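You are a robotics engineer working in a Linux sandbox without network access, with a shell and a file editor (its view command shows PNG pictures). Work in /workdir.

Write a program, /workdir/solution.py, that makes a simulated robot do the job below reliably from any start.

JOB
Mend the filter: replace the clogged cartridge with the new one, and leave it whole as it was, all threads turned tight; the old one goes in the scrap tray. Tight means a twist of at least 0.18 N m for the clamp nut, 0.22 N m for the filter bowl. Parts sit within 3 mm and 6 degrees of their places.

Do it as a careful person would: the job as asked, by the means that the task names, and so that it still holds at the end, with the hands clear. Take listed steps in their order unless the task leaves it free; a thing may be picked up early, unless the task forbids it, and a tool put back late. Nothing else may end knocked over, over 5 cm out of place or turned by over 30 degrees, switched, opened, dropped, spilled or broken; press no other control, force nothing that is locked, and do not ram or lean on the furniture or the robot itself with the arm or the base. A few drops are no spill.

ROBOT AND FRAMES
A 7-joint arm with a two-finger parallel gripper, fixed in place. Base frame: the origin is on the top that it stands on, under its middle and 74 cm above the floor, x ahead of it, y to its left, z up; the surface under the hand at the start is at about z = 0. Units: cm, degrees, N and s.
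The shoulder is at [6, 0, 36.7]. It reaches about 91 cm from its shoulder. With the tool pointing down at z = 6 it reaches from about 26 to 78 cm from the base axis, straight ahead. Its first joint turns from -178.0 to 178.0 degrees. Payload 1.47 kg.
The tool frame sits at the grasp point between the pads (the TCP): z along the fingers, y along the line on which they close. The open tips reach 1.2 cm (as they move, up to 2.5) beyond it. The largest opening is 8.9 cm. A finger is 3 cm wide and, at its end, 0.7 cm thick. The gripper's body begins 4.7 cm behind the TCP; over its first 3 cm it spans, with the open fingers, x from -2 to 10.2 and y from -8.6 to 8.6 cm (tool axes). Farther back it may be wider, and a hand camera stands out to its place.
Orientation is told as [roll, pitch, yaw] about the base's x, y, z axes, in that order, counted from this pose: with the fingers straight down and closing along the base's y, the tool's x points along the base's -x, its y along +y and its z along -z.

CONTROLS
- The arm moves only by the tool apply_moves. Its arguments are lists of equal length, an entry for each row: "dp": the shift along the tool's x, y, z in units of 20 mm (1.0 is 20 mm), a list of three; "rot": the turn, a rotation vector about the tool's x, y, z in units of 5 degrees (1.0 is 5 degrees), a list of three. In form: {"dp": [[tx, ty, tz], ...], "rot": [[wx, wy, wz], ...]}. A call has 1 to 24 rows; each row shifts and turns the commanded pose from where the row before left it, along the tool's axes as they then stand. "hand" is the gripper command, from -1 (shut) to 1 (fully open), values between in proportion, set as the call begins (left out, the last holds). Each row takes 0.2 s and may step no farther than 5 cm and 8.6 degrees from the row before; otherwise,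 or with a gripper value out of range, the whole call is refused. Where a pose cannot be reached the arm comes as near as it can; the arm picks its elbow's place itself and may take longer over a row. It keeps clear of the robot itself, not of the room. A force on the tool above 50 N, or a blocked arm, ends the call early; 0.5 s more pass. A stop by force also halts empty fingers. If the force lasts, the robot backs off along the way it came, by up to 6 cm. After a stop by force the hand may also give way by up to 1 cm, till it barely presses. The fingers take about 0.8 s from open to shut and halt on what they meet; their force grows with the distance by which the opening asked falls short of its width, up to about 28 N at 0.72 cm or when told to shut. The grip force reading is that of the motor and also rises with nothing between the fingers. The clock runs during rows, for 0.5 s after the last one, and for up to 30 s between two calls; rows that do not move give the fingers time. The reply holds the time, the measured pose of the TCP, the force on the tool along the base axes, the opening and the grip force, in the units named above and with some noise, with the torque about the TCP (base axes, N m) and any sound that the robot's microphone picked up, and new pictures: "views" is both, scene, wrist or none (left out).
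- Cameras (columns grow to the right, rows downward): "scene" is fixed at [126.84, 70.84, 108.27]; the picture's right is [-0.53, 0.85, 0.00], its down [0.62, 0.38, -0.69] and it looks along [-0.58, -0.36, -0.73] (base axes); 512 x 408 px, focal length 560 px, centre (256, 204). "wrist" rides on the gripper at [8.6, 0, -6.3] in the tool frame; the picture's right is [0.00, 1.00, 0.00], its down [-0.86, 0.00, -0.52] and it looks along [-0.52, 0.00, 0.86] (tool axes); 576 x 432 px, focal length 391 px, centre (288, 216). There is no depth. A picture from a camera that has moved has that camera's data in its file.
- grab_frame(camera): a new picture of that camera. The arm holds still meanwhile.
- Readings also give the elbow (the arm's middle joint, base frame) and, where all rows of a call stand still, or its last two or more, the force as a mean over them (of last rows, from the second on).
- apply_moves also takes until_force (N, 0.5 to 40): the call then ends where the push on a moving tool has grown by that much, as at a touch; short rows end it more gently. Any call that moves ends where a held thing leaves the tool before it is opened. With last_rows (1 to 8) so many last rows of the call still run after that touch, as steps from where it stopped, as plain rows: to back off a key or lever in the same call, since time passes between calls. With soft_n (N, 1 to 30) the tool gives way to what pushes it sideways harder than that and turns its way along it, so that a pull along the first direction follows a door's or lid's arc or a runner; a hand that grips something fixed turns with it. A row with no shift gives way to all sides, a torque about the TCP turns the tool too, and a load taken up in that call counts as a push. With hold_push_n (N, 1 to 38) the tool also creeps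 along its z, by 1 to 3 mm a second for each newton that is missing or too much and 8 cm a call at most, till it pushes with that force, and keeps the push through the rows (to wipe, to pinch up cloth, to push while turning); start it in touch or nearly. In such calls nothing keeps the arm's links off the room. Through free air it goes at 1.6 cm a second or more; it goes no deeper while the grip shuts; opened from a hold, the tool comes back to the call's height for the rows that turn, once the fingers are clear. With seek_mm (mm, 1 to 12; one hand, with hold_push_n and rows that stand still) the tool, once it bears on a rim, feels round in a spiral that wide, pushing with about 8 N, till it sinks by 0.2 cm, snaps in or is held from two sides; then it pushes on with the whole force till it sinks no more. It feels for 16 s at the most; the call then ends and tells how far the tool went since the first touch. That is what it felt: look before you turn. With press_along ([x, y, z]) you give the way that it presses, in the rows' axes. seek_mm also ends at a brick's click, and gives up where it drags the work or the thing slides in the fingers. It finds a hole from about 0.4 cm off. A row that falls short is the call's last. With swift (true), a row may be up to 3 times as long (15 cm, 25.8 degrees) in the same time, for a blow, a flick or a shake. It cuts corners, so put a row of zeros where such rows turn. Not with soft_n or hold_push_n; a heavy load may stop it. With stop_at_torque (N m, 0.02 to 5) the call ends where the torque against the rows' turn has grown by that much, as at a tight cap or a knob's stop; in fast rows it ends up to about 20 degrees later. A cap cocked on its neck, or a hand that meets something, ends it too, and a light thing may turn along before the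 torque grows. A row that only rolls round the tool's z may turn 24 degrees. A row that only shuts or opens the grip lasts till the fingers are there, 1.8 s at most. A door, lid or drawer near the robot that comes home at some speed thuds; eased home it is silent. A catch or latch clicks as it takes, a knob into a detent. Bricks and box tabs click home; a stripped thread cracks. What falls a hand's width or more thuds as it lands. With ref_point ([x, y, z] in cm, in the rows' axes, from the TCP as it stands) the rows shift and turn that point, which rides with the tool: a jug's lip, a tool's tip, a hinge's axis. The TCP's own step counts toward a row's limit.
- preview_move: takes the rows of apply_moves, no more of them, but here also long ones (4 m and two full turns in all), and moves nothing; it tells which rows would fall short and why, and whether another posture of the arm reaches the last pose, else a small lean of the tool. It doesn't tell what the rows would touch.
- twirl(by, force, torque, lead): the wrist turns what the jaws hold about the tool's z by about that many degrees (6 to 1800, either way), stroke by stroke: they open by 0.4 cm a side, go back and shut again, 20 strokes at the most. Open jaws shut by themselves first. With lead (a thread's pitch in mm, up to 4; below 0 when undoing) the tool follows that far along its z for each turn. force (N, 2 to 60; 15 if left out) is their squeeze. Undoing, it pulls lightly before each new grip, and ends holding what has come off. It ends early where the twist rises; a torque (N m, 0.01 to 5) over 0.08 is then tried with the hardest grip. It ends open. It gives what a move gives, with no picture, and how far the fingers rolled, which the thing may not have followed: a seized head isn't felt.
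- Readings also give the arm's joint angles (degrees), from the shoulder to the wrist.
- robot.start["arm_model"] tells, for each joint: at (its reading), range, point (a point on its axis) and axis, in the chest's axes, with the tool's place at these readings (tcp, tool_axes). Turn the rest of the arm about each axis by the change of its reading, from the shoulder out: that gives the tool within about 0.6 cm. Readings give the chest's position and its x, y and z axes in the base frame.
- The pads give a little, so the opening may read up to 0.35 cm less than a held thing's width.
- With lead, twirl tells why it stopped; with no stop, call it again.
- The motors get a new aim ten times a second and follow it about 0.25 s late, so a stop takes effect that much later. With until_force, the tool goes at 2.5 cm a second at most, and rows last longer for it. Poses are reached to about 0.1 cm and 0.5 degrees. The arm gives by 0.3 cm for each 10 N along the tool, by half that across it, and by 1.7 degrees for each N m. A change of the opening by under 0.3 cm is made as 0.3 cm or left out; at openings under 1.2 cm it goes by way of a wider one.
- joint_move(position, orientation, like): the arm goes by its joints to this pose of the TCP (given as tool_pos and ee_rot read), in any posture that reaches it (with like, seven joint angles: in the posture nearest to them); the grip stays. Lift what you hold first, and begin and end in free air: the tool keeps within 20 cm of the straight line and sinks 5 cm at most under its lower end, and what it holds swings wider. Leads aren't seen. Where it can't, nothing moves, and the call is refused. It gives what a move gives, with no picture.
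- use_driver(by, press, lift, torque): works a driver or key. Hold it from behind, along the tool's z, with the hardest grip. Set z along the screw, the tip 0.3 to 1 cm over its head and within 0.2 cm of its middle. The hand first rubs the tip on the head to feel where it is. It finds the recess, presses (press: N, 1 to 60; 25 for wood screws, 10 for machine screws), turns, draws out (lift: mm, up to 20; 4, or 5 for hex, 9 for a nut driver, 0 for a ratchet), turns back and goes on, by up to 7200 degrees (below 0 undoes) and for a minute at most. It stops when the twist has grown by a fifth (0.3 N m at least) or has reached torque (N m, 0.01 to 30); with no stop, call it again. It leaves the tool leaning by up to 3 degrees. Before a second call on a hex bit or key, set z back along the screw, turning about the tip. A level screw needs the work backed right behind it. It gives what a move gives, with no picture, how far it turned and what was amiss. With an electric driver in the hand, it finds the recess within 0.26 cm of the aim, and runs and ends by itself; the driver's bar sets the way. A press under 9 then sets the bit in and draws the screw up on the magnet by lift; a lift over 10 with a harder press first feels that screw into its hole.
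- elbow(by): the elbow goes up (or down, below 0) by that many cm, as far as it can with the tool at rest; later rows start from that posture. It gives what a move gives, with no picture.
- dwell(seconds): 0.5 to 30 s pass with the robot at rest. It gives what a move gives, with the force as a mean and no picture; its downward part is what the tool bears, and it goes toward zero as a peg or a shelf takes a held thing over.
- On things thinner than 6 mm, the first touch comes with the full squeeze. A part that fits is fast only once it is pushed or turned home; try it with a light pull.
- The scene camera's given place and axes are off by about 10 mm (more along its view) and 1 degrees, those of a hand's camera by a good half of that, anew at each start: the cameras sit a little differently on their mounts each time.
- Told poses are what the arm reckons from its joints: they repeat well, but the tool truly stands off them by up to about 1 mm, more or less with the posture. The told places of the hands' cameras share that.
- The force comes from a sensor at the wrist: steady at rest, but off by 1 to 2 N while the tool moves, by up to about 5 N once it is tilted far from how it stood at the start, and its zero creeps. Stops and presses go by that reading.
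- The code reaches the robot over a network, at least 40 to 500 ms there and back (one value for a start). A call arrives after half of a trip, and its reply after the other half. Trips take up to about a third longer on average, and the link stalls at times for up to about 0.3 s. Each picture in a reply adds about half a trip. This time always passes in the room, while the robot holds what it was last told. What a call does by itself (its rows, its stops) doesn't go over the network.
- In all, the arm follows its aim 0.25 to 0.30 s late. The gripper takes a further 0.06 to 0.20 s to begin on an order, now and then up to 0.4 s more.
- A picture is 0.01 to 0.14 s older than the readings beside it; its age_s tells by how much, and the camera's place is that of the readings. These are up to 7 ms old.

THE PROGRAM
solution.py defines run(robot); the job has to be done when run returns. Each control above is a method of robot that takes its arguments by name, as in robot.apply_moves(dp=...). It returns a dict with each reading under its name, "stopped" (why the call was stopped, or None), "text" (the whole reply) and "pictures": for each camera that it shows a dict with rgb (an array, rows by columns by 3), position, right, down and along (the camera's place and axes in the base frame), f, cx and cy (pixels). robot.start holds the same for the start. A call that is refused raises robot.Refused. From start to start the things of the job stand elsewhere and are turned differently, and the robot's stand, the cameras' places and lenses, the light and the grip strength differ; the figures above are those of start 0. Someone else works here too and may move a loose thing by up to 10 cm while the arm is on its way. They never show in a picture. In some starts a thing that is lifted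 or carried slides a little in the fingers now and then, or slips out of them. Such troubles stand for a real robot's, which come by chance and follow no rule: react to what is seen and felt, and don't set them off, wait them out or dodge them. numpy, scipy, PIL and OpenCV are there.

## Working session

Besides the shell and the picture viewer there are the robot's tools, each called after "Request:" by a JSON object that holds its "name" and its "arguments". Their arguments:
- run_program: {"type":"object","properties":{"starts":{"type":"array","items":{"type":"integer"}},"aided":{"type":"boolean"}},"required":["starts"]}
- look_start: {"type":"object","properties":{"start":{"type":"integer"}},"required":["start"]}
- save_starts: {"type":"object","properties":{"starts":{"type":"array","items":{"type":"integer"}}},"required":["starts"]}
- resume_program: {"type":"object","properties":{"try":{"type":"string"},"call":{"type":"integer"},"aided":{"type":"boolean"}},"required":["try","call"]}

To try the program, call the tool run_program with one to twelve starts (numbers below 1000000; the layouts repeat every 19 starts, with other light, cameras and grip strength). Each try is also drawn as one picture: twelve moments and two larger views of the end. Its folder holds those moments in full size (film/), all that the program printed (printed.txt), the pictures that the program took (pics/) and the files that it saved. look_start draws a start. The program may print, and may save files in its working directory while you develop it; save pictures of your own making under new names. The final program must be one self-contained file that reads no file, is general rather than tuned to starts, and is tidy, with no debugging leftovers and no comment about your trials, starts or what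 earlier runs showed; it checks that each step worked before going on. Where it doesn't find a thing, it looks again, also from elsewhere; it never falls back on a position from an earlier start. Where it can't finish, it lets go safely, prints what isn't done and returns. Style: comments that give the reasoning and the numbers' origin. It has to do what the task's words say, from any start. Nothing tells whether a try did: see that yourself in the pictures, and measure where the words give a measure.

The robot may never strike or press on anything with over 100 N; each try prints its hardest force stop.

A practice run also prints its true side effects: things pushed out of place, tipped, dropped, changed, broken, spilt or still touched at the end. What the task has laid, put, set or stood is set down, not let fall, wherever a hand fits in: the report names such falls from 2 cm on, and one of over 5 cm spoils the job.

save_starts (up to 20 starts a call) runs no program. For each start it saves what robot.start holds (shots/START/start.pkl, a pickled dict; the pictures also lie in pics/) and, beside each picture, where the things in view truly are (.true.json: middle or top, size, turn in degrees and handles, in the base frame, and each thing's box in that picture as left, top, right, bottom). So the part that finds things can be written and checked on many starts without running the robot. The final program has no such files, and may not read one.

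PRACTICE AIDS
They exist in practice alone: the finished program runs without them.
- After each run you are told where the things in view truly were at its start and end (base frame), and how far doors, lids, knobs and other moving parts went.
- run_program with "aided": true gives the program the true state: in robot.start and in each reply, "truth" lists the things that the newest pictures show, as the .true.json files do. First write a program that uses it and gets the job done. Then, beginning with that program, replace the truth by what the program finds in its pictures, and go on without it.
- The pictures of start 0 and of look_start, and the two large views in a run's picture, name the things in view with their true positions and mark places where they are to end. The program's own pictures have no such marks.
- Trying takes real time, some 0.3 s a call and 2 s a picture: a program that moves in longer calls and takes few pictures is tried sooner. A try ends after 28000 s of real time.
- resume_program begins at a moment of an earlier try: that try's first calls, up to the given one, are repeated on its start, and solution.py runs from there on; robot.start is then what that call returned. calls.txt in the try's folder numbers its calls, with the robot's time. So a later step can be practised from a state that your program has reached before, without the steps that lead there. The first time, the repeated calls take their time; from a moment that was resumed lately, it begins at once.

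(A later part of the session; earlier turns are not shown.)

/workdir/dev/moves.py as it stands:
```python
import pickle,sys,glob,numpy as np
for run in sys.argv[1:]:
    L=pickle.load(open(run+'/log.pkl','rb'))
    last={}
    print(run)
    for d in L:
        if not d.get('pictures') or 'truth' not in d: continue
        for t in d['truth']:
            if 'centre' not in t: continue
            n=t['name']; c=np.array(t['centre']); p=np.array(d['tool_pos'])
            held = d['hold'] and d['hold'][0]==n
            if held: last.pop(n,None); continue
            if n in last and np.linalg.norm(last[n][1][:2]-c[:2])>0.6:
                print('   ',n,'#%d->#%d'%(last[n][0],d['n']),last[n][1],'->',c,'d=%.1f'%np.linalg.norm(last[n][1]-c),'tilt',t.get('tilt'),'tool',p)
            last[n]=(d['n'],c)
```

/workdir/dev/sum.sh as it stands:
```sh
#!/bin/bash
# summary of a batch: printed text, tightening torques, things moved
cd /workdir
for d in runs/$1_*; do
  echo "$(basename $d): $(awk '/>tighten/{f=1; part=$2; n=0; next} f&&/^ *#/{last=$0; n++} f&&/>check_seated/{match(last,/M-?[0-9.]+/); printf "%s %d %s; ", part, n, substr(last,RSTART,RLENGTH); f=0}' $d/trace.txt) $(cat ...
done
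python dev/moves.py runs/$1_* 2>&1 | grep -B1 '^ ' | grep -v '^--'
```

Request:
{"name": "run_program", "arguments": {"starts": [82,83,84,85,86,87,88,89,90,91,92,93], "aided": true}}

```text
start 82: the program ran to its end; ended at 901 s after 379 calls; force stops 0; side effects: none; picture: runs/043_start82/film.png
truly, at the start (base frame, cm): new cartridge middle [65.1, -15.3, 1.2], turned 66.0 degrees; filter bowl middle [52.7, -10.9, 8.4], turned 135.0 degrees; scrap top [29.5, 14.6, 0.4], turned 138.0 degrees; leaflet middle [41.2, -40.2, 13.3], turned 122.0 degrees
truly, at the end (base frame, cm): filter bowl middle [52.7, -10.9, 8.4], turned -65.0 degrees; clogged cartridge middle [29.4, 14.8, 1.6], turned 121.0 degrees; scrap top [29.5, 14.6, 0.4], turned 138.0 degrees; leaflet middle [41.2, -40.2, 13.3], turned 122.0 degrees
The clamp nut is tightened to 0.33 N m
The filter bowl is tightened to 0.40 N m

start 83: the program ran to its end; ended at 1075 s after 433 calls; force stops 0; side effects: none; picture: runs/043_start83/film.png
truly, at the start (base frame, cm): new cartridge middle [32.3, -77.7, 1.2], turned -98.0 degrees; filter bowl middle [19.5, -50.0, 8.4], turned 90.0 degrees; scrap top [8.9, -23.6, 0.4], turned 86.0 degrees; leaflet middle [-8.5, -62.6, 13.3], turned 93.0 degrees; scrap tray middle [8.9, -23.6, 1.1], turned 86.0 degrees
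truly, at the end (base frame, cm): filter bowl middle [19.5, -50.0, 8.4], turned 174.0 degrees; clogged cartridge middle [9.1, -23.5, 1.6], turned 82.0 degrees; scrap top [8.9, -23.6, 0.4], turned 86.0 degrees; leaflet middle [-8.5, -62.6, 13.3], turned 93.0 degrees; scrap tray middle [8.9, -23.6, 1.1], turned 86.0 degrees
The clamp nut is tightened to 0.32 N m
The filter bowl is tightened to 0.38 N m

start 84: the program ran to its end; ended at 1024 s after 396 calls; force stops 0; side effects: none; picture: runs/043_start84/film.png
truly, at the start (base frame, cm): new cartridge middle [64.4, 34.3, 1.2], turned -83.0 degrees; filter bowl middle [55.0, 24.5, 8.4], turned 180.0 degrees; scrap top [20.8, 25.5, 0.4], turned 149.0 degrees; leaflet middle [57.6, -6.2, 13.3], turned 177.0 degrees; scrap tray middle [20.8, 25.5, 1.1], turned 149.0 degrees
truly, at the end (base frame, cm): filter bowl middle [55.0, 24.5, 8.4], turned -92.0 degrees; clogged cartridge middle [20.8, 25.4, 1.6], turned 168.0 degrees; scrap top [20.8, 25.5, 0.4], turned 149.0 degrees; leaflet middle [57.6, -6.2, 13.3], turned 177.0 degrees
The clamp nut is tightened to 0.35 N m
The filter bowl is tightened to 0.38 N m

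start 85: the program ran to its end; ended at 898 s after 377 calls; force stops 0; side effects: none; picture: runs/043_start85/film.png
truly, at the start (base frame, cm): new cartridge middle [53.7, 44.1, 1.2], turned 158.0 degrees; filter bowl middle [50.0, 29.5, 8.4], turned 180.0 degrees; scrap top [28.0, 17.5, 0.4], turned -164.0 degrees; scrap tray middle [28.0, 17.5, 1.1], turned -164.0 degrees
truly, at the end (base frame, cm): filter bowl middle [50.0, 29.5, 8.4], turned -87.0 degrees; clogged cartridge middle [28.0, 17.4, 1.6], turned -160.0 degrees; scrap top [28.0, 17.5, 0.4], turned -164.0 degrees; scrap tray middle [28.0, 17.5, 1.1], turned -164.0 degrees; leaflet middle [56.6, -4.7, 13.3], turned 172.0 degrees
The clamp nut is tightened to 0.35 N m
The filter bowl is tightened to 0.38 N m

start 86: the program ran to its end; ended at 968 s after 392 calls; force stops 0; side effects: none; picture: runs/043_start86/film.png
truly, at the start (base frame, cm): new cartridge middle [62.2, 34.7, 1.2], turned 7.0 degrees; filter bowl middle [50.0, 24.5, 8.4], turned 180.0 degrees; scrap top [31.5, 16.8, 0.4], turned -166.0 degrees; scrap tray middle [31.5, 16.8, 1.1], turned -166.0 degrees
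truly, at the end (base frame, cm): filter bowl middle [50.0, 24.5, 8.4], turned -92.0 degrees; clogged cartridge middle [31.6, 16.7, 1.6], turned -176.0 degrees; scrap top [31.5, 16.8, 0.4], turned -166.0 degrees; scrap tray middle [31.5, 16.8, 1.1], turned -166.0 degrees; leaflet middle [43.0, -9.5, 13.3], turned -165.0 degrees
The clamp nut is tightened to 0.32 N m
The filter bowl is tightened to 0.38 N m

start 87: the program ran to its end; ended at 967 s after 387 calls; force stops 0; side effects: none; picture: runs/043_start87/film.png
truly, at the start (base frame, cm): new cartridge middle [52.0, 5.3, 1.2], turned -48.0 degrees; filter bowl middle [55.0, -9.5, 8.4], turned 0.0 degrees; scrap top [73.3, -1.5, 0.4], turned 0.0 degrees; scrap tray middle [73.3, -1.5, 1.1], turned 0.0 degrees
truly, at the end (base frame, cm): filter bowl middle [55.0, -9.5, 8.4], turned 88.0 degrees; clogged cartridge middle [73.6, -1.5, 1.6], turned 10.0 degrees; scrap top [73.3, -1.5, 0.4], turned 0.0 degrees; scrap tray middle [73.3, -1.5, 1.1], turned 0.0 degrees; leaflet middle [68.2, 26.0, 13.3], turned 1.0 degrees
The clamp nut is tightened to 0.40 N m
The filter bowl is tightened to 0.37 N m

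start 88: the program ran to its end; ended at 1012 s after 400 calls; force stops 0; side effects: none; picture: runs/043_start88/film.png
truly, at the start (base frame, cm): new cartridge middle [43.5, 58.2, 1.2], turned 56.0 degrees; filter bowl middle [25.1, 52.7, 8.4], turned -135.0 degrees; scrap top [6.9, 45.2, 0.4], turned -102.0 degrees; scrap tray middle [6.9, 45.2, 1.1], turned -102.0 degrees
truly, at the end (base frame, cm): filter bowl middle [25.1, 52.7, 8.4], turned -48.0 degrees; clogged cartridge middle [7.1, 45.2, 1.6], turned -101.0 degrees; scrap top [6.9, 45.2, 0.4], turned -102.0 degrees; scrap tray middle [6.9, 45.2, 1.1], turned -102.0 degrees; leaflet middle [46.9, 25.7, 13.3], turned -125.0 degrees
The clamp nut is tightened to 0.42 N m
The filter bowl is tightened to 0.38 N m

start 89: the program ran to its end; ended at 958 s after 439 calls; force stops 0; side effects: none; picture: runs/043_start89/film.png
truly, at the start (base frame, cm): new cartridge middle [72.4, 40.5, 1.2], turned -79.0 degrees; filter bowl middle [55.0, 29.5, 8.4], turned 180.0 degrees; scrap top [37.2, 36.4, 0.4], turned -143.0 degrees; scrap tray middle [37.2, 36.4, 1.1], turned -143.0 degrees
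truly, at the end (base frame, cm): filter bowl middle [55.0, 29.5, 8.4], turned -88.0 degrees; clogged cartridge middle [37.3, 36.4, 1.6], turned 153.0 degrees; scrap top [37.2, 36.4, 0.4], turned -143.0 degrees; leaflet middle [54.5, 4.2, 13.3], turned 167.0 degrees; scrap tray middle [37.2, 36.4, 1.1], turned -143.0 degrees
The clamp nut is tightened to 0.37 N m
The filter bowl is tightened to 0.39 N m

start 90: the program ran to its end; ended at 939 s after 415 calls; force stops 0; side effects: none; picture: runs/043_start90/film.png
truly, at the start (base frame, cm): new cartridge middle [24.0, 33.7, 1.2], turned 99.0 degrees; filter bowl middle [14.5, 40.0, 8.4], turned 90.0 degrees; scrap top [24.3, 68.5, 0.4], turned 61.0 degrees
truly, at the end (base frame, cm): filter bowl middle [14.5, 40.0, 8.4], turned 179.0 degrees; clogged cartridge middle [23.8, 66.7, 1.6], turned 33.0 degrees; scrap top [24.2, 68.5, 0.4], turned 61.0 degrees; leaflet middle [-13.1, 52.4, 13.3], turned 87.0 degrees; scrap tray middle [24.2, 68.5, 1.1], turned 61.0 degrees
Trying again: the mineral cartridge slipped out of the fingers
The clamp nut is tightened to 0.32 N m
The filter bowl is tightened to 0.39 N m

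start 91: the program ran to its end; ended at 922 s after 414 calls; force stops 0; side effects: none; picture: runs/043_start91/film.png
truly, at the start (base frame, cm): new cartridge middle [11.0, -57.1, 1.2], turned 119.0 degrees; filter bowl middle [19.5, -50.0, 8.4], turned 90.0 degrees; scrap top [15.4, -17.5, 0.4], turned 115.0 degrees; leaflet middle [-7.9, -39.8, 13.3], turned 81.0 degrees
truly, at the end (base frame, cm): filter bowl middle [19.5, -50.0, 8.4], turned 174.0 degrees; clogged cartridge middle [16.4, -19.3, 1.6], turned 133.0 degrees; scrap top [15.4, -17.5, 0.4], turned 115.0 degrees; leaflet middle [-7.9, -39.8, 13.3], turned 81.0 degrees; scrap tray middle [15.4, -17.5, 1.1], turned 115.0 degrees
The clamp nut is tightened to 0.35 N m
The filter bowl is tightened to 0.39 N m

start 92: the program ran to its end; ended at 1064 s after 401 calls; force stops 0; side effects: none; picture: runs/043_start92/film.png
truly, at the start (base frame, cm): new cartridge middle [63.1, 11.5, 1.2], turned -119.0 degrees; filter bowl middle [50.0, 19.5, 8.4], turned 180.0 degrees; scrap top [31.4, 20.6, 0.4], turned 168.0 degrees
truly, at the end (base frame, cm): filter bowl middle [50.0, 19.5, 8.4], turned -95.0 degrees; clogged cartridge middle [31.6, 20.7, 1.6], turned 149.0 degrees; scrap top [31.4, 20.6, 0.4], turned 168.0 degrees; leaflet middle [53.2, -8.0, 13.3], turned -168.0 degrees; scrap tray middle [31.4, 20.6, 1.1], turned 168.0 degrees
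The clamp nut is tightened to 0.36 N m
The filter bowl is tightened to 0.40 N m

start 93: the program ran to its end; ended at 1058 s after 403 calls; force stops 0; side effects: none; picture: runs/043_start93/film.png
truly, at the start (base frame, cm): new cartridge middle [52.6, 12.4, 1.2], turned 50.0 degrees; filter bowl middle [45.0, 24.5, 8.4], turned 180.0 degrees; scrap top [25.6, 32.6, 0.4], turned -176.0 degrees; scrap tray middle [25.6, 32.6, 1.1], turned -176.0 degrees
truly, at the end (base frame, cm): filter bowl middle [45.0, 24.5, 8.4], turned -85.0 degrees; clogged cartridge middle [25.5, 32.7, 1.6], turned -153.0 degrees; scrap top [25.6, 32.6, 0.4], turned -176.0 degrees; scrap tray middle [25.6, 32.6, 1.1], turned -176.0 degrees; leaflet middle [46.0, -9.5, 13.3], turned 177.0 degrees
The clamp nut is tightened to 0.31 N m
The filter bowl is tightened to 0.38 N m
```

```bash
cd /workdir && dev/sum.sh 043; cat > /tmp/leaf.py <<'E'
import pickle,sys,glob,numpy as np
for run in sys.argv[1:]:
    L=pickle.load(open(run+'/log.pkl','rb')); last=None
    for d in L:
        for t in d.get('truth') or []:
            if t['name']=='leaflet':
                cur=(tuple(t['centre']),t.get('turn'),t.get('tilt'))
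                if cur!=last and d['pictures']:
                    if last is not None: print(run,d['n'],last,'->',cur,d['tool_pos'])
                    last=cur
E
python /tmp/leaf.py runs/043_* runs/02[2-6]_*
```

```text
043_start82: nut 2 M0.33; bowl 2 M0.40;  The clamp nut is tightened to 0.33 N m|The filter bowl is tightened to 0.40 N m| 0 thuds
043_start83: nut 3 M0.32; bowl 3 M0.40;  The clamp nut is tightened to 0.32 N m|The filter bowl is tightened to 0.38 N m| 0 thuds
043_start84: nut 2 M0.36; bowl 4 M0.38;  The clamp nut is tightened to 0.35 N m|The filter bowl is tightened to 0.38 N m| 0 thuds
043_start85: nut 2 M0.36; bowl 2 M0.38;  The clamp nut is tightened to 0.35 N m|The filter bowl is tightened to 0.38 N m| 0 thuds
043_start86: nut 2 M0.33; bowl 3 M0.39;  The clamp nut is tightened to 0.32 N m|The filter bowl is tightened to 0.38 N m| 0 thuds
043_start87: nut 2 M0.40; bowl 3 M0.38;  The clamp nut is tightened to 0.40 N m|The filter bowl is tightened to 0.37 N m| 0 thuds
043_start88: nut 3 M0.42; bowl 4 M0.37;  The clamp nut is tightened to 0.42 N m|The filter bowl is tightened to 0.38 N m| 0 thuds
043_start89: nut 9 M0.37; bowl 2 M0.37;  The clamp nut is tightened to 0.37 N m|The filter bowl is tightened to 0.39 N m| 0 thuds
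043_start90: nut 2 M0.31; bowl 4 M0.38;  Trying again: the mineral cartridge slipped out of the fingers|The clamp nut is tightened to 0.32 N m|The filter bowl is tightened to 0.39 N m| 1 thuds
043_start91: nut 3 M0.33; bowl 4 M0.37;  The clamp nut is tightened to 0.35 N m|The filter bowl is tightened to 0.39 N m| 0 thuds
043_start92: nut 11 M0.34; bowl 2 M0.36;  The clamp nut is tightened to 0.36 N m|The filter bowl is tightened to 0.40 N m| 0 thuds
043_start93: nut 6 M0.29; bowl 3 M0.35;  The clamp nut is tightened to 0.31 N m|The filter bowl is tightened to 0.38 N m| 0 thuds
runs/043_start90
    mineral cartridge #291->#299 [26.6 25.5  1.2] -> [22.5 32.8  1.2] d=8.4 tilt 0 tool [19.67 35.73 17.26]
runs/043_start92
    new cartridge #227->#230 [63.1 11.5  1.2] -> [70.7 13.8  1.2] d=7.9 tilt 0 tool [63.04 11.39  7.3 ]
```

```bash
cd /workdir && python - <<'E'
import pickle,glob,json
for run in ['runs/043_start89','runs/035_start13','runs/039_start13']+glob.glob('runs/02[2-6]_start13')+glob.glob('runs/02[2-6]_start32')+glob.glob('runs/02[2-6]_start51')+glob.glob('runs/02[2-6]_start70'):
    L=pickle.load(open(run+'/log.pkl','rb')); seen=[]
    for d in L:
        for t in d.get('truth') or []:
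            if t['name']=='leaflet':
                s=json.dumps({k:v for k,v in t.items() if k not in('box',)})
                s=json.dumps({k:t[k] for k in t if k in ('centre','turn','yaw','tilt','turn_deg')})
                if not seen or seen[-1][1]!=s: seen.append((d['n'],s))
    print(run,seen)
print(t)
E
```

```text
runs/043_start89 [(4, '{"centre": [54.5, 4.2, 13.3], "yaw": 167.0, "tilt": 0}')]
runs/035_start13 [(4, '{"centre": [54.5, 4.2, 13.3], "yaw": 167.0, "tilt": 0}')]
runs/039_start13 [(0, '{"centre": [54.5, 4.2, 13.3], "yaw": 167.0, "tilt": 0}'), (119, '{"centre": [54.5, 4.1, 13.3], "yaw": 166.0, "tilt": 0}'), (120, '{"centre": [54.5, 4.0, 13.3], "yaw": 166.0, "tilt": 0}')]
runs/022_start13 [(4, '{"centre": [54.5, 4.2, 13.3], "yaw": 167.0, "tilt": 0}')]
runs/024_start51 [(0, '{"centre": [54.5, 4.2, 13.3], "yaw": 167.0, "tilt": 0}')]
runs/026_start70 [(0, '{"centre": [54.5, 4.2, 13.3], "yaw": 167.0, "tilt": 0}')]
{'name': 'scrap tray', 'centre': [37.2, 36.4, 1.1], 'size': [13.0, 11.0, 2.2], 'yaw': -143.0, 'tilt': 0, 'foot_top_z': [0.0, 2.2]}
```

```bash
cd /workdir && for s in 92 89; do awk '/>screw_on  nut|>screw_on  12.70/{f=1} f{print} f&&/>check_seated/{exit}' runs/043_start$s/trace.txt | grep -v '  T \|=find' | cut -c1-210 | tail -32; echo; done; grep -n -B12 -A6 "slipped" runs/043_start90/trace.txt | cut -c1-190 | head -40
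```

```text
  #333 1  t760 p[49.98 19.28 14.57] r[-0.20 0.20] J7 9 w4.35 g0 F[-0.10 -0.40 0.10] M-0.02  
  #334 1  t761 p[49.99 19.44 14.55] r[0.00 -0.30] J7 9 w4.35 g0 F[0.30 -0.10 0.40] M-0.02  
  #335 1  t762 p[49.99 19.43 14.66] r[-0.10 0.20] J7 9 w4.35 g0 F[0.10 -0.70 0.10] M-0.02  
  #336 twirl by=900 force=30 torque=0.25 lead=1.25 t817 p[50.00 19.45 14.47] r[-0.30 0.40] J7 164 w4.12 g0 F[-0.10 0.10 0.50] M-0.02  fingers rolled: 900.0
  #337 3 hand=-0.02 t818 p[50.01 19.45 14.47] r[-0.30 0.40] J7 164 w4.45 g0 F[-0.20 0.20 0.30] M-0.02  
  #338 13  t822 p[50.00 19.44 14.46] r[0.40 -0.30] J7 -1 w4.45 g0 F[-0.50 0.50 0.50] M-0.02  
  #339 1  t823 p[50.03 19.41 14.35] r[0.10 0.10] J7 -2 w4.45 g0 F[0.20 0.00 0.30] M-0.02  
  #340 1  t824 p[49.93 19.34 14.33] r[-0.30 -0.10] J7 -2 w4.45 g0 F[0.10 -0.20 0.50] M-0.02  
  #341 3 hand=-0.02 t826 p[49.93 19.32 14.21] r[-0.30 -0.10] J7 -2 w4.45 g0 F[0.20 -0.10 0.70] M-0.02  
  #342 twirl by=900 force=30 torque=0.25 lead=1.25 t880 p[50.01 19.43 13.98] r[-0.40 -0.70] J7 168 w4.12 g0 F[0.20 0.10 0.80] M-0.03  fingers rolled: 900.0
  #343 3 hand=-0.02 t881 p[50.01 19.43 13.97] r[-0.40 -0.70] J7 168 w4.45 g0 F[0.10 0.10 0.70] M-0.03  
  #344 13  t885 p[50.02 19.43 13.99] r[0.40 0.50] J7 2 w4.45 g0 F[0.30 -0.10 0.20] M-0.01  
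  #345 1  t886 p[49.97 19.38 13.98] r[-0.10 0.20] J7 2 w4.45 g0 F[0.10 -0.20 0.30] M-0.03  
  #346 3 hand=-0.02 t888 p[49.98 19.37 13.99] r[-0.10 0.20] J7 2 w4.45 g0 F[0.30 -0.20 0.20] M-0.03  
  #347 twirl by=900 force=30 torque=0.25 lead=1.25 t903 p[49.93 19.45 13.86] r[0.10 0.00] J7 45 w4.12 g0 F[0.10 0.30 0.60] M-0.03 STOP the twist at the wrist rose to the torque asked for fingers rolled: 88.0
  #348 3 hand=-0.02 t905 p[49.93 19.45 13.85] r[0.10 0.00] J7 45 w4.41 g0 F[0.00 0.50 0.40] M-0.03  
  #349 4  t907 p[49.98 19.41 13.86] r[0.20 0.10] J7 2 w4.41 g0 F[0.20 -0.10 0.40] M-0.02  
  #350 1  t908 p[49.95 19.43 13.98] r[-0.30 -0.10] J7 1 w4.41 g0 F[0.30 0.00 0.70] M-0.02  
  >tighten  nut
    >shut_on  nut [49.98 19.37 12.75]
      #351 3 hand=-1.00 t910 p[49.96 19.43 13.97] r[-0.30 -0.10] J7 1 w2.79 g28 F[0.20 -0.20 0.50] M-0.05  
    #352 1  t911 p[49.97 19.43 13.97] r[-0.30 0.00] J7 3 w2.79 g28 F[0.70 0.00 0.60] M0.27  
    #353 1  t912 p[49.93 19.42 13.97] r[-0.30 0.00] J7 5 w2.79 g28 F[0.40 -0.20 0.20] M0.23  
    #354 1  t914 p[49.93 19.42 13.97] r[-0.20 -0.20] J7 7 w2.79 g28 F[0.30 -0.50 1.30] M0.22  
    #355 1  t915 p[49.94 19.43 13.97] r[-0.20 -0.10] J7 9 w2.79 g27 F[0.20 -0.10 0.80] M0.23  
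    #356 1  t916 p[49.94 19.42 13.97] r[-0.20 -0.10] J7 10 w2.75 g28 F[0.50 0.00 0.50] M0.09  
    #357 1  t917 p[49.94 19.43 13.97] r[-0.20 -0.10] J7 12 w2.75 g28 F[0.40 -0.20 0.40] M0.17  
    #358 1  t918 p[49.94 19.43 13.96] r[-0.20 -0.10] J7 14 w2.75 g28 F[0.50 -0.20 0.70] M0.10  
    #359 1  t920 p[49.95 19.43 13.96] r[-0.20 -0.10] J7 16 w2.72 g28 F[0.90 -0.60 0.90] M0.18  
    #360 1  t921 p[49.95 19.43 13.96] r[-0.20 -0.10] J7 18 w2.72 g28 F[1.00 -0.80 0.70] M0.21  
    #361 1  t922 p[49.96 19.43 13.96] r[-0.20 0.00] J7 20 w2.68 g28 F[0.00 -0.90 1.40] M0.34  
  >check_seated  nut 12.70

    #365 10 until_force=9 t668 p[55.02 29.38 14.51] r[-0.20 -0.20] J7 127 w2.72 g27 F[0.40 -1.40 -0.50] M-0.01 STOP stopped in row 9: the force on the tool changed by as much as was aske 
  #366 3 hand=-0.02 t670 p[54.94 29.49 14.50] r[-0.20 -0.20] J7 127 w4.32 g0 F[0.20 -1.10 -0.10] M0.00  
  #367 10  t673 p[54.95 29.49 14.54] r[-0.10 0.00] J7 5 w4.32 g0 F[-0.10 -1.40 -0.90] M-0.01  
  #368 1  t674 p[55.01 29.35 14.61] r[-0.10 0.00] J7 5 w4.32 g0 F[0.00 -1.10 -0.80] M0.00  
  #369 twirl by=900 force=30 torque=0.25 lead=1.25 t727 p[55.01 29.49 14.44] r[-0.50 -0.50] J7 168 w4.20 g0 F[-0.10 -1.20 -0.30] M0.00  fingers rolled: 900.0
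  #370 3 hand=-0.02 t728 p[55.01 29.49 14.44] r[-0.50 -0.50] J7 168 w4.20 g0 F[-0.30 -0.90 -0.50] M0.00  
  #371 13  t732 p[54.96 29.48 14.44] r[0.30 0.20] J7 5 w4.20 g0 F[0.00 -0.40 -0.20] M0.00  
  #372 1  t732 p[55.07 29.38 14.22] r[0.30 0.20] J7 6 w4.20 g0 F[0.20 -0.90 -0.40] M0.01  
  #373 1  t733 p[55.03 29.42 14.33] r[-0.20 0.10] J7 5 w4.20 g0 F[0.40 -0.60 -0.40] M0.00  
  #374 3 hand=-0.02 t734 p[55.03 29.40 14.32] r[-0.20 0.10] J7 5 w4.20 g0 F[0.20 -0.50 -0.40] M0.00  
  #375 twirl by=900 force=30 torque=0.25 lead=1.25 t788 p[55.00 29.48 13.97] r[-0.60 -0.80] J7 167 w4.16 g0 F[-0.30 -0.40 -0.10] M0.00  fingers rolled: 900.0
  #376 3 hand=-0.02 t789 p[55.00 29.48 13.96] r[-0.60 -0.80] J7 167 w4.45 g0 F[0.00 -0.20 -0.50] M0.00  
  #377 13  t792 p[54.99 29.59 14.07] r[0.60 0.70] J7 6 w4.45 g0 F[0.10 -0.30 -0.30] M0.01  
  #378 1  t793 p[55.05 29.29 13.94] r[0.00 -0.20] J7 6 w4.45 g0 F[-0.30 -0.70 -0.10] M0.01  
  #379 1  t794 p[54.99 29.38 13.98] r[-0.10 0.30] J7 5 w4.45 g0 F[-0.20 -0.60 0.40] M0.00  
  #380 3 hand=-0.02 t796 p[55.00 29.39 13.94] r[-0.10 0.30] J7 5 w4.45 g0 F[-0.20 -0.90 0.10] M0.01  
  #381 twirl by=900 force=30 torque=0.25 lead=1.25 t812 p[55.05 29.45 13.85] r[0.00 0.00] J7 50 w4.12 g0 F[0.00 -0.50 -0.60] M0.01 STOP the twist at the wrist rose to the torque asked for fingers rolled: 87.0
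  #382 3 hand=-0.02 t813 p[55.05 29.45 13.84] r[0.00 0.00] J7 50 w4.45 g0 F[0.10 -0.60 -0.50] M0.01  
  #383 4  t814 p[55.03 29.47 13.83] r[0.20 0.00] J7 6 w4.45 g0 F[-0.10 -0.40 0.00] M0.01  
  #384 1  t815 p[55.04 29.46 14.00] r[-0.30 -0.10] J7 5 w4.45 g0 F[-0.30 -0.50 -0.50] M0.00  
  >tighten  nut
    >shut_on  nut [55.02 29.40 12.75]
      #385 3 hand=-1.00 t817 p[55.03 29.43 14.01] r[-0.30 -0.10] J7 5 w2.79 g28 F[-1.40 -0.50 0.00] M0.11  
    #386 1  t818 p[55.03 29.44 14.00] r[-0.30 -0.10] J7 6 w2.79 g28 F[-2.00 0.00 0.20] M0.20  
    #387 1  t818 p[55.02 29.43 14.00] r[-0.40 -0.10] J7 8 w2.79 g28 F[-2.10 0.90 0.00] M0.27  
    #388 1  t819 p[55.02 29.43 14.00] r[-0.40 -0.10] J7 10 w2.76 g28 F[-2.70 1.50 0.00] M0.22  
    #389 1  t820 p[55.02 29.42 14.00] r[-0.50 -0.10] J7 12 w2.76 g28 F[-1.90 1.60 -0.60] M0.18  
    #390 1  t821 p[55.02 29.43 13.99] r[-0.40 -0.10] J7 14 w2.76 g28 F[-2.10 1.60 -0.50] M0.15  
    #391 1  t822 p[55.04 29.43 13.99] r[-0.40 -0.10] J7 15 w2.72 g28 F[-2.30 1.40 0.10] M0.09  
    #392 1  t823 p[55.03 29.44 13.99] r[-0.20 0.20] J7 17 w2.72 g28 F[-0.80 2.30 0.00] M0.26  
    #393 1  t824 p[55.03 29.44 13.99] r[-0.20 -0.10] J7 19 w2.72 g28 F[-1.80 0.70 0.00] M0.37  
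  >check_seated  nut 12.70

523-    #288 1  t552 p[26.43 25.58 2.75] r[-0.10 0.30] J7 17 w7.05 g0 F[-0.30 0.00 -0.60] M0.02  
524-    #289 1  t553 p[26.48 25.43 2.75] r[-0.30 -0.20] J7 17 w7.05 g0 F[-0.40 0.40 0.00] M0.01  
525-    #290 1  t554 p[26.58 25.46 2.76] r[-0.10 0.30] J7 17 w7.05 g0 F[0.00 0.40 0.20] M0.01  
526-    #291 1 views=wrist t555 p[26.58 25.46 2.76] r[0.00 0.30] J7 17 w7.05 g0 F[-0.40 0.40 0.10] M0.01  
527-       T mineral c[26.60 25.50 1.20] tilt 0 z[0.00 2.30] inhand [0.04 -0.01 0.41]
528-    >shut_on  mineral [26.51 25.47 2.30]
529-      #292 3 hand=-1.00 t557 p[26.58 25.46 2.76] r[0.00 0.30] J7 17 w4.21 g28 F[-0.30 0.40 0.60] M0.02  
530-    #293 3  t558 p[26.58 25.42 5.74] r[0.00 0.20] J7 14 w4.21 g28 F[0.00 0.10 -0.50] M0.01  
531->slide_on  11.30
532-  >bowl_stayed  P([14.49 39.98 8.10] -15 0) [..44]
533-  >line_up  13.45 -15.00
534-    #294 11  t560 p[19.57 35.70 18.60] r[0.30 -0.10] J7 -12 w0.00 g13 F[0.20 -0.20 0.50] M0.01 STOP stopped in row 9: the held thing left the tool; the commanded pose is  heard: thud
535:    !! line_up Mishap('the mineral cartridge slipped out of the fingers')
536:  !! slide_on Mishap('the mineral cartridge slipped out of the fingers')
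537->recover  mineral 11.30
538-  #295 3 hand=0.60 t562 p[19.56 35.70 18.58] r[0.20 -0.10] J7 -12 w7.13 g0 F[0.30 0.00 0.30] M0.01  
539-  #296 2  t564 p[19.51 35.69 20.64] r[0.20 0.00] J7 -14 w7.13 g0 F[-0.20 -0.20 0.10] M0.01  
540->pick  mineral
541-  #297 3 hand=0.60 t565 p[19.48 35.71 20.64] r[0.20 -0.10] J7 -13 w7.13 g0 F[-0.10 0.10 0.20] M0.01  
542-  >locate  mineral
```

Request:
{"name": "run_program", "arguments": {"starts": [94,95,96,97,98,99,100,101,102,103,104,105], "aided": true}}

```text
start 94: the program ran to its end; ended at 985 s after 406 calls; force stops 0; side effects: none; picture: runs/044_start94/film.png
truly, at the start (base frame, cm): new cartridge middle [64.2, 40.3, 1.2], turned -175.0 degrees; filter bowl middle [45.0, 29.5, 8.4], turned 180.0 degrees; scrap top [9.9, 30.0, 0.4], turned 154.0 degrees; leaflet middle [53.3, 2.9, 13.3], turned -168.0 degrees
truly, at the end (base frame, cm): filter bowl middle [45.0, 29.5, 8.4], turned -64.0 degrees; clogged cartridge middle [9.9, 30.0, 1.6], turned 105.0 degrees; scrap top [9.9, 30.0, 0.4], turned 154.0 degrees; leaflet middle [53.3, 2.9, 13.3], turned -168.0 degrees
The clamp nut is tightened to 0.32 N m
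The filter bowl is tightened to 0.38 N m

start 95: the program ran to its end; ended at 1027 s after 434 calls; force stops 0; side effects: none; picture: runs/044_start95/film.png
truly, at the start (base frame, cm): new cartridge middle [73.0, 33.3, 1.2], turned 83.0 degrees; filter bowl middle [55.0, 29.5, 8.4], turned 180.0 degrees; scrap top [21.7, 28.1, 0.4], turned -176.0 degrees; leaflet middle [63.1, -1.5, 13.3], turned 162.0 degrees
truly, at the end (base frame, cm): filter bowl middle [55.0, 29.5, 8.4], turned -90.0 degrees; clogged cartridge middle [21.7, 28.2, 1.6], turned -119.0 degrees; scrap top [21.7, 28.1, 0.4], turned -176.0 degrees; leaflet middle [63.1, -1.5, 13.3], turned 162.0 degrees; scrap tray middle [21.7, 28.1, 1.1], turned -176.0 degrees
The clamp nut is tightened to 0.44 N m
The filter bowl is tightened to 0.39 N m

start 96: the program ran to its end; ended at 1012 s after 429 calls; force stops 0; side effects: none; picture: runs/044_start96/film.png
truly, at the start (base frame, cm): new cartridge middle [41.7, -69.3, 1.2], turned 47.0 degrees; filter bowl middle [29.5, -45.0, 8.4], turned 90.0 degrees; scrap top [36.6, -11.2, 0.4], turned 98.0 degrees; scrap tray middle [36.6, -11.2, 1.1], turned 98.0 degrees
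truly, at the end (base frame, cm): filter bowl middle [29.5, -45.0, 8.4], turned 177.0 degrees; clogged cartridge middle [36.4, -11.1, 1.6], turned 162.0 degrees; scrap top [36.6, -11.2, 0.4], turned 98.0 degrees; leaflet middle [3.3, -44.2, 13.3], turned 77.0 degrees
The clamp nut is tightened to 0.34 N m
The filter bowl is tightened to 0.38 N m

start 97: the program ran to its end; ended at 975 s after 402 calls; force stops 0; side effects: none; picture: runs/044_start97/film.png
truly, at the start (base frame, cm): new cartridge middle [-0.4, -23.7, 1.2], turned -162.0 degrees; filter bowl middle [35.0, -29.5, 8.4], turned 0.0 degrees; scrap top [70.5, -26.3, 0.4], turned -1.0 degrees
truly, at the end (base frame, cm): filter bowl middle [35.0, -29.5, 8.4], turned 85.0 degrees; clogged cartridge middle [70.1, -26.0, 1.6], turned 83.0 degrees; scrap top [70.5, -26.3, 0.4], turned -1.0 degrees; leaflet middle [47.2, 3.0, 13.3], turned -16.0 degrees
The clamp nut is tightened to 0.32 N m
The filter bowl is tightened to 0.39 N m

start 98: the program ran to its end; ended at 915 s after 414 calls; force stops 0; side effects: none; picture: runs/044_start98/film.png
truly, at the start (base frame, cm): new cartridge middle [69.2, 22.5, 1.2], turned 72.0 degrees; filter bowl middle [55.0, 29.5, 8.4], turned 180.0 degrees; scrap top [22.5, 18.6, 0.4], turned -147.0 degrees; scrap tray middle [22.5, 18.6, 1.1], turned -147.0 degrees
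truly, at the end (base frame, cm): filter bowl middle [55.0, 29.5, 8.4], turned -93.0 degrees; clogged cartridge middle [22.6, 18.6, 1.6], turned 152.0 degrees; scrap top [22.5, 18.6, 0.4], turned -147.0 degrees; leaflet middle [63.8, 3.1, 13.3], turned -173.0 degrees
The clamp nut is tightened to 0.30 N m
The filter bowl is tightened to 0.40 N m

start 99: the program ran to its end; ended at 1001 s after 399 calls; force stops 0; side effects: none; picture: runs/044_start99/film.png
truly, at the start (base frame, cm): new cartridge middle [59.3, 33.5, 1.2], turned 149.0 degrees; filter bowl middle [50.0, 29.5, 8.4], turned 180.0 degrees; scrap top [27.7, 27.8, 0.4], turned 146.0 degrees; scrap tray middle [27.7, 27.8, 1.1], turned 146.0 degrees; leaflet middle [62.9, 4.4, 13.3], turned -160.0 degrees
truly, at the end (base frame, cm): filter bowl middle [50.0, 29.5, 8.4], turned -92.0 degrees; clogged cartridge middle [27.5, 27.7, 1.6], turned -101.0 degrees; scrap top [27.7, 27.8, 0.4], turned 146.0 degrees; leaflet middle [62.9, 4.4, 13.3], turned -160.0 degrees; scrap tray middle [27.7, 27.8, 1.1], turned 146.0 degrees
The clamp nut is tightened to 0.37 N m
The filter bowl is tightened to 0.38 N m

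start 100: the program ran to its end; ended at 962 s after 398 calls; force stops 0; side effects: none; picture: runs/044_start100/film.png
truly, at the start (base frame, cm): new cartridge middle [50.3, 32.9, 1.2], turned -139.0 degrees; filter bowl middle [50.0, 19.5, 8.4], turned 180.0 degrees; scrap top [31.6, 22.1, 0.4], turned 149.0 degrees; scrap tray middle [31.6, 22.1, 1.1], turned 149.0 degrees
truly, at the end (base frame, cm): filter bowl middle [50.0, 19.5, 8.4], turned -109.0 degrees; clogged cartridge middle [31.6, 22.0, 1.6], turned -164.0 degrees; scrap top [31.6, 22.1, 0.4], turned 149.0 degrees; leaflet middle [50.1, -1.8, 13.3], turned 166.0 degrees; scrap tray middle [31.6, 22.1, 1.1], turned 149.0 degrees
The clamp nut is tightened to 0.30 N m
The filter bowl is tightened to 0.39 N m

start 101: the program ran to its end; ended at 976 s after 401 calls; force stops 0; side effects: none; picture: runs/044_start101/film.png
truly, at the start (base frame, cm): new cartridge middle [65.1, -15.3, 1.2], turned 66.0 degrees; filter bowl middle [52.7, -10.9, 8.4], turned 135.0 degrees; scrap top [29.5, 14.6, 0.4], turned 138.0 degrees; leaflet middle [41.2, -40.2, 13.3], turned 122.0 degrees
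truly, at the end (base frame, cm): filter bowl middle [52.7, -10.9, 8.4], turned -64.0 degrees; clogged cartridge middle [29.5, 14.6, 1.6], turned 120.0 degrees; scrap top [29.5, 14.6, 0.4], turned 138.0 degrees; leaflet middle [41.2, -40.2, 13.3], turned 122.0 degrees
The clamp nut is tightened to 0.37 N m
The filter bowl is tightened to 0.39 N m

start 102: the program ran to its end; ended at 1148 s after 477 calls; force stops 0; side effects: none; picture: runs/044_start102/film.png
truly, at the start (base frame, cm): new cartridge middle [32.3, -77.7, 1.2], turned -98.0 degrees; filter bowl middle [19.5, -50.0, 8.4], turned 90.0 degrees; scrap top [8.9, -23.6, 0.4], turned 86.0 degrees
truly, at the end (base frame, cm): filter bowl middle [19.5, -50.0, 8.4], turned 175.0 degrees; clogged cartridge middle [8.9, -23.5, 1.6], turned 82.0 degrees; scrap top [8.9, -23.6, 0.4], turned 86.0 degrees; leaflet middle [-8.5, -62.6, 13.3], turned 93.0 degrees; scrap tray middle [8.9, -23.6, 1.1], turned 86.0 degrees
Trying again: the mineral cartridge slipped out of the fingers
The clamp nut is tightened to 0.30 N m
The filter bowl is tightened to 0.40 N m

start 103: the program ran to its end; ended at 1002 s after 394 calls; force stops 0; side effects: none; picture: runs/044_start103/film.png
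truly, at the start (base frame, cm): new cartridge middle [64.4, 34.3, 1.2], turned -83.0 degrees; filter bowl middle [55.0, 24.5, 8.4], turned 180.0 degrees; scrap top [20.8, 25.5, 0.4], turned 149.0 degrees; scrap tray middle [20.8, 25.5, 1.1], turned 149.0 degrees
truly, at the end (base frame, cm): filter bowl middle [55.0, 24.5, 8.4], turned -92.0 degrees; clogged cartridge middle [20.8, 25.4, 1.6], turned -161.0 degrees; scrap top [20.8, 25.5, 0.4], turned 149.0 degrees; leaflet middle [57.6, -6.2, 13.3], turned 177.0 degrees
The clamp nut is tightened to 0.34 N m
The filter bowl is tightened to 0.39 N m

start 104: the program ran to its end; ended at 882 s after 400 calls; force stops 0; side effects: none; picture: runs/044_start104/film.png
truly, at the start (base frame, cm): new cartridge middle [53.7, 44.1, 1.2], turned 158.0 degrees; filter bowl middle [50.0, 29.5, 8.4], turned 180.0 degrees; scrap top [28.0, 17.5, 0.4], turned -164.0 degrees; scrap tray middle [28.0, 17.5, 1.1], turned -164.0 degrees
truly, at the end (base frame, cm): filter bowl middle [50.0, 29.5, 8.4], turned -97.0 degrees; clogged cartridge middle [28.0, 17.4, 1.6], turned -159.0 degrees; scrap top [28.0, 17.5, 0.4], turned -164.0 degrees; scrap tray middle [28.0, 17.5, 1.1], turned -164.0 degrees; leaflet middle [56.6, -4.7, 13.3], turned 172.0 degrees
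The clamp nut is tightened to 0.36 N m
The filter bowl is tightened to 0.37 N m

start 105: the program ran to its end; ended at 880 s after 375 calls; force stops 0; side effects: none; picture: runs/044_start105/film.png
truly, at the start (base frame, cm): new cartridge middle [62.2, 34.7, 1.2], turned 7.0 degrees; filter bowl middle [50.0, 24.5, 8.4], turned 180.0 degrees; scrap top [31.5, 16.8, 0.4], turned -166.0 degrees; scrap tray middle [31.5, 16.8, 1.1], turned -166.0 degrees
truly, at the end (base frame, cm): filter bowl middle [50.0, 24.5, 8.4], turned -93.0 degrees; clogged cartridge middle [31.5, 16.7, 1.6], turned -176.0 degrees; scrap top [31.5, 16.8, 0.4], turned -166.0 degrees; scrap tray middle [31.5, 16.8, 1.1], turned -166.0 degrees; leaflet middle [43.0, -9.5, 13.3], turned -165.0 degrees
The clamp nut is tightened to 0.37 N m
The filter bowl is tightened to 0.39 N m
```

```bash
cd /workdir && dev/sum.sh 044 | cut -c1-200; grep -n -A14 ">tighten" runs/044_start95/trace.txt | cut -c1-150 | grep -v ' T '
```

```text
044_start100: nut 2 M0.29; bowl 2 M0.38;  The clamp nut is tightened to 0.30 N m|The filter bowl is tightened to 0.39 N m| 0 thuds
044_start101: nut 3 M0.37; bowl 2 M0.39;  The clamp nut is tightened to 0.37 N m|The filter bowl is tightened to 0.39 N m| 0 thuds
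044_start102: nut 5 M0.28; bowl 3 M0.39;  Trying again: the mineral cartridge slipped out of the fingers|The clamp nut is tightened to 0.30 N m|The filter bowl is tightened to 0.40 N m| 0 thuds
044_start103: nut 2 M0.35; bowl 2 M0.40;  The clamp nut is tightened to 0.34 N m|The filter bowl is tightened to 0.39 N m| 0 thuds
044_start104: nut 3 M0.37; bowl 2 M0.38;  The clamp nut is tightened to 0.36 N m|The filter bowl is tightened to 0.37 N m| 0 thuds
044_start105: nut 2 M0.36; bowl 3 M0.38;  The clamp nut is tightened to 0.37 N m|The filter bowl is tightened to 0.39 N m| 0 thuds
044_start94: nut 6 M0.33; bowl 3 M0.41;  The clamp nut is tightened to 0.32 N m|The filter bowl is tightened to 0.38 N m| 0 thuds
044_start95: nut 2 M0.44; bowl 3 M0.39;  The clamp nut is tightened to 0.44 N m|The filter bowl is tightened to 0.39 N m| 0 thuds
044_start96: nut 3 M0.33; bowl 2 M0.37;  The clamp nut is tightened to 0.34 N m|The filter bowl is tightened to 0.38 N m| 0 thuds
044_start97: nut 2 M0.32; bowl 5 M0.40;  The clamp nut is tightened to 0.32 N m|The filter bowl is tightened to 0.39 N m| 0 thuds
044_start98: nut 2 M0.31; bowl 4 M0.40;  The clamp nut is tightened to 0.30 N m|The filter bowl is tightened to 0.40 N m| 0 thuds
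044_start99: nut 3 M0.38; bowl 2 M0.37;  The clamp nut is tightened to 0.37 N m|The filter bowl is tightened to 0.38 N m| 0 thuds
runs/044_start101
    new cartridge #229->#232 [ 65.1 -15.3   1.2] -> [61.5 -8.7  1.2] d=7.5 tilt 0 tool [ 65.08 -15.13   7.32]
runs/044_start104
    filter bowl #358->#361 [66.5 19.1  5. ] -> [63.7 24.   5. ] d=5.6 tilt 0 tool [66.5  18.99 14.9 ]
runs/044_start95
    new cartridge #30->#34 [73.  33.3  1.2] -> [64.8 30.7  1.2] d=8.6 tilt 0 tool [72.79 33.1   3.01]
runs/044_start96
    new cartridge #25->#28 [ 41.7 -69.3   1.2] -> [ 43.3 -64.1   1.2] d=5.4 tilt 0 tool [ 41.36 -68.97   7.32]
runs/044_start98
    clamp nut #318->#321 [43.4 20.5  0.7] -> [43.6 27.4  0.7] d=6.9 tilt 0 tool [43.48 20.34  6.33]
runs/044_start99
    new cartridge #228->#231 [59.3 33.5  1.2] -> [64.5 31.2  1.2] d=5.7 tilt 0 tool [59.33 33.53  7.38]
671:  >tighten  nut
672-    >shut_on  nut [55.04 29.42 12.74]
673-      #388 3 hand=-1.00 t886 p[55.12 29.45 14.01] r[-0.10 -0.30] J7 5 w2.74 g28 F[-0.50 -0.30 1.00] M0.07  
674-    #389 1  t887 p[55.12 29.45 14.01] r[-0.10 -0.40] J7 6 w2.74 g28 F[0.60 -0.30 -0.30] M0.44  
675-  >check_seated  nut 12.70
676-    #390 3 hand=0.27 t889 p[55.12 29.44 14.01] r[-0.10 -0.40] J7 7 w5.62 g0 F[0.50 -0.40 -0.50] M0.00  
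677-    #391 3  t890 p[55.07 29.41 17.90] r[-0.10 -0.40] J7 6 w5.62 g0 F[0.00 0.30 -0.20] M0.00  
678-    #392 1  t892 p[55.09 29.44 18.05] r[0.30 0.20] J7 7 w5.62 g0 F[0.30 0.40 0.10] M0.00  
679-    #393 1 views=wrist t893 p[55.06 29.44 18.03] r[0.30 0.20] J7 7 w5.62 g0 F[0.50 0.50 -0.10] M0.00  
684-    =find_on_rod(nut) [55.17 29.48 12.74]
685->pick  bowl
--
737:  >tighten  bowl
738-    >shut_on  bowl [55.04 29.42 13.32]
739-      #426 3 hand=-1.00 t1015 p[55.05 29.40 10.99] r[0.10 -0.20] J7 5 w5.78 g28 F[0.30 0.10 0.20] M-0.01  
740-    #427 1  t1016 p[55.05 29.40 10.99] r[0.10 -0.20] J7 6 w5.78 g27 F[0.90 0.00 0.40] M0.36  
741-    #428 1  t1017 p[55.05 29.40 10.99] r[0.10 -0.20] J7 8 w5.78 g27 F[0.20 0.10 0.50] M0.39  
742-  >check_seated  bowl 13.30
743-    #429 3 hand=0.96 t1019 p[55.05 29.40 10.99] r[0.10 -0.20] J7 9 w8.66 g0 F[0.20 0.10 -0.10] M0.00  
744-    #430 5  t1021 p[55.04 29.37 17.99] r[0.00 -0.20] J7 8 w8.66 g0 F[0.30 0.10 -0.30] M-0.01  
745-    #431 1  t1022 p[55.06 29.38 17.99] r[0.10 -0.20] J7 8 w8.66 g0 F[0.40 -0.20 -0.10] M-0.01  
746-    #432 1 views=wrist t1023 p[55.06 29.38 17.99] r[0.10 -0.20] J7 8 w8.66 g0 F[0.40 -0.10 0.00] M-0.01  
749-    =find_on_rod(bowl) [55.15 29.42 13.38]
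750->withdraw 
751-  #433 3 hand=1.00 t1024 p[55.06 29.38 17.99] r[0.10 -0.20] J7 8 w8.66 g0 F[0.30 0.10 0.10] M-0.01  
```

```bash
cd /workdir && cat > solution.py <<'E'
def run(robot):
    # how much twist does the nut's thread bear?
    r = robot.apply_moves(dp=[[0,0,0]]*3, rot=[[0,0,0]]*3, hand=-0.02)
    for T in (0.45, 0.55, 0.65, 0.75, 0.9, 1.1, 1.4):
        r = robot.twirl(by=60, force=60, torque=T, lead=1.25)
        print(T, r['stopped'], r.get('fingers rolled'), [l for l in r['text'].split('\n') if 'heard' in l], r['tool_pos'], r['joint angles'][6])
    r = robot.apply_moves(dp=[[0,0,0]]*3, rot=[[0,0,0]]*3, hand=0.3)
    r = robot.apply_moves(dp=[[0,0,-1]]*3, rot=[[0,0,0]]*3, views='wrist')
E
```

```text
(no output)
```

Request:
{"name": "resume_program", "arguments": {"try": "044_start95", "call": 389, "aided": true}}

```text
start 95: the program ran to its end; ended at 975 s after 10 calls; force stops 0; side effects: none; picture: runs/045_start95/film.png
truly, at the start (base frame, cm): new cartridge middle [73.0, 33.3, 1.2], turned 83.0 degrees; filter bowl middle [55.0, 29.5, 8.4], turned 180.0 degrees; scrap top [21.7, 28.1, 0.4], turned -176.0 degrees; leaflet middle [63.1, -1.5, 13.3], turned 162.0 degrees
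truly, at the end (base frame, cm): new cartridge middle [55.0, 29.6, 5.5], turned 47.0 degrees; carbon cartridge middle [55.0, 29.5, 7.8], turned 60.0 degrees; mineral cartridge middle [54.9, 29.5, 10.1], turned 151.0 degrees; clamp nut middle [55.0, 29.5, 12.0], turned 97.0 degrees; filter bowl middle [67.9, 18.1, 5.0], turned 145.0 degrees; clogged cartridge middle [21.7, 28.2, 1.6], turned -119.0 degrees; scrap top [21.7, 28.1, 0.4], turned -176.0 degrees; leaflet middle [63.1, -1.5, 13.3], turned 162.0 degrees; scrap tray middle [21.7, 28.1, 1.1], turned -176.0 degrees
0.45 the twist at the wrist rose to the torque asked for 1.0 [] [55.13, 29.44, 13.96] 12.7
0.55 None 60.0 [] [55.14, 29.43, 13.91] 66.1
0.65 None 60.0 [] [55.08, 29.38, 14.04] 120.3
0.75 None 60.0 [] [55.11, 29.41, 13.99] 174.0
0.9 None 60.0 [] [55.11, 29.42, 14.01] 173.1
1.1 None 60.0 [] [55.1, 29.41, 14.05] 172.1
1.4 None 60.0 [] [55.2, 29.47, 14.1] 171.3
```

```bash
cd /workdir && python - <<'E'
import pickle
L=pickle.load(open('runs/044_start95/log.pkl','rb'))
for d in L[385:396]:
    if d['pictures']:
        print(d['n'],[ (t['name'],t.get('yaw'),t.get('centre')) for t in d['truth'] if 'nut' in t['name'] or 'cartr' in t['name']])
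print(L[387]['text'])
E
```

```text
393 [('new cartridge', 47.0, [55.0, 29.6, 5.5]), ('carbon cartridge', 60.0, [55.0, 29.5, 7.8]), ('mineral cartridge', 151.0, [54.9, 29.5, 10.1]), ('clamp nut', 106.0, [55.0, 29.5, 12.0])]
time: 884.5
tool_pos: [55.11, 29.45, 13.99]
ee_rot: [0.0, -0.4, -149.1]
contact_force: [0.6, -0.1, -0.2]
wrist_torque: [0.03, 0.09, 0.0]
gripper_width: 4.22
grasp_force: 0.1
joint angles: [22.0, 34.1, 10.1, 102.7, -8.1, 44.3, 5.3]
elbow: [24.91, 8.59, 58.1]
joints allow a turn about the tool's z of: [210.0, -210.0]
chest position: [0.0, -0.0, 36.69]
chest axes: [[1.0, 0.0, 0.0], [0.0, 1.0, 0.0], [0.0, 0.0, 1.0]]
```

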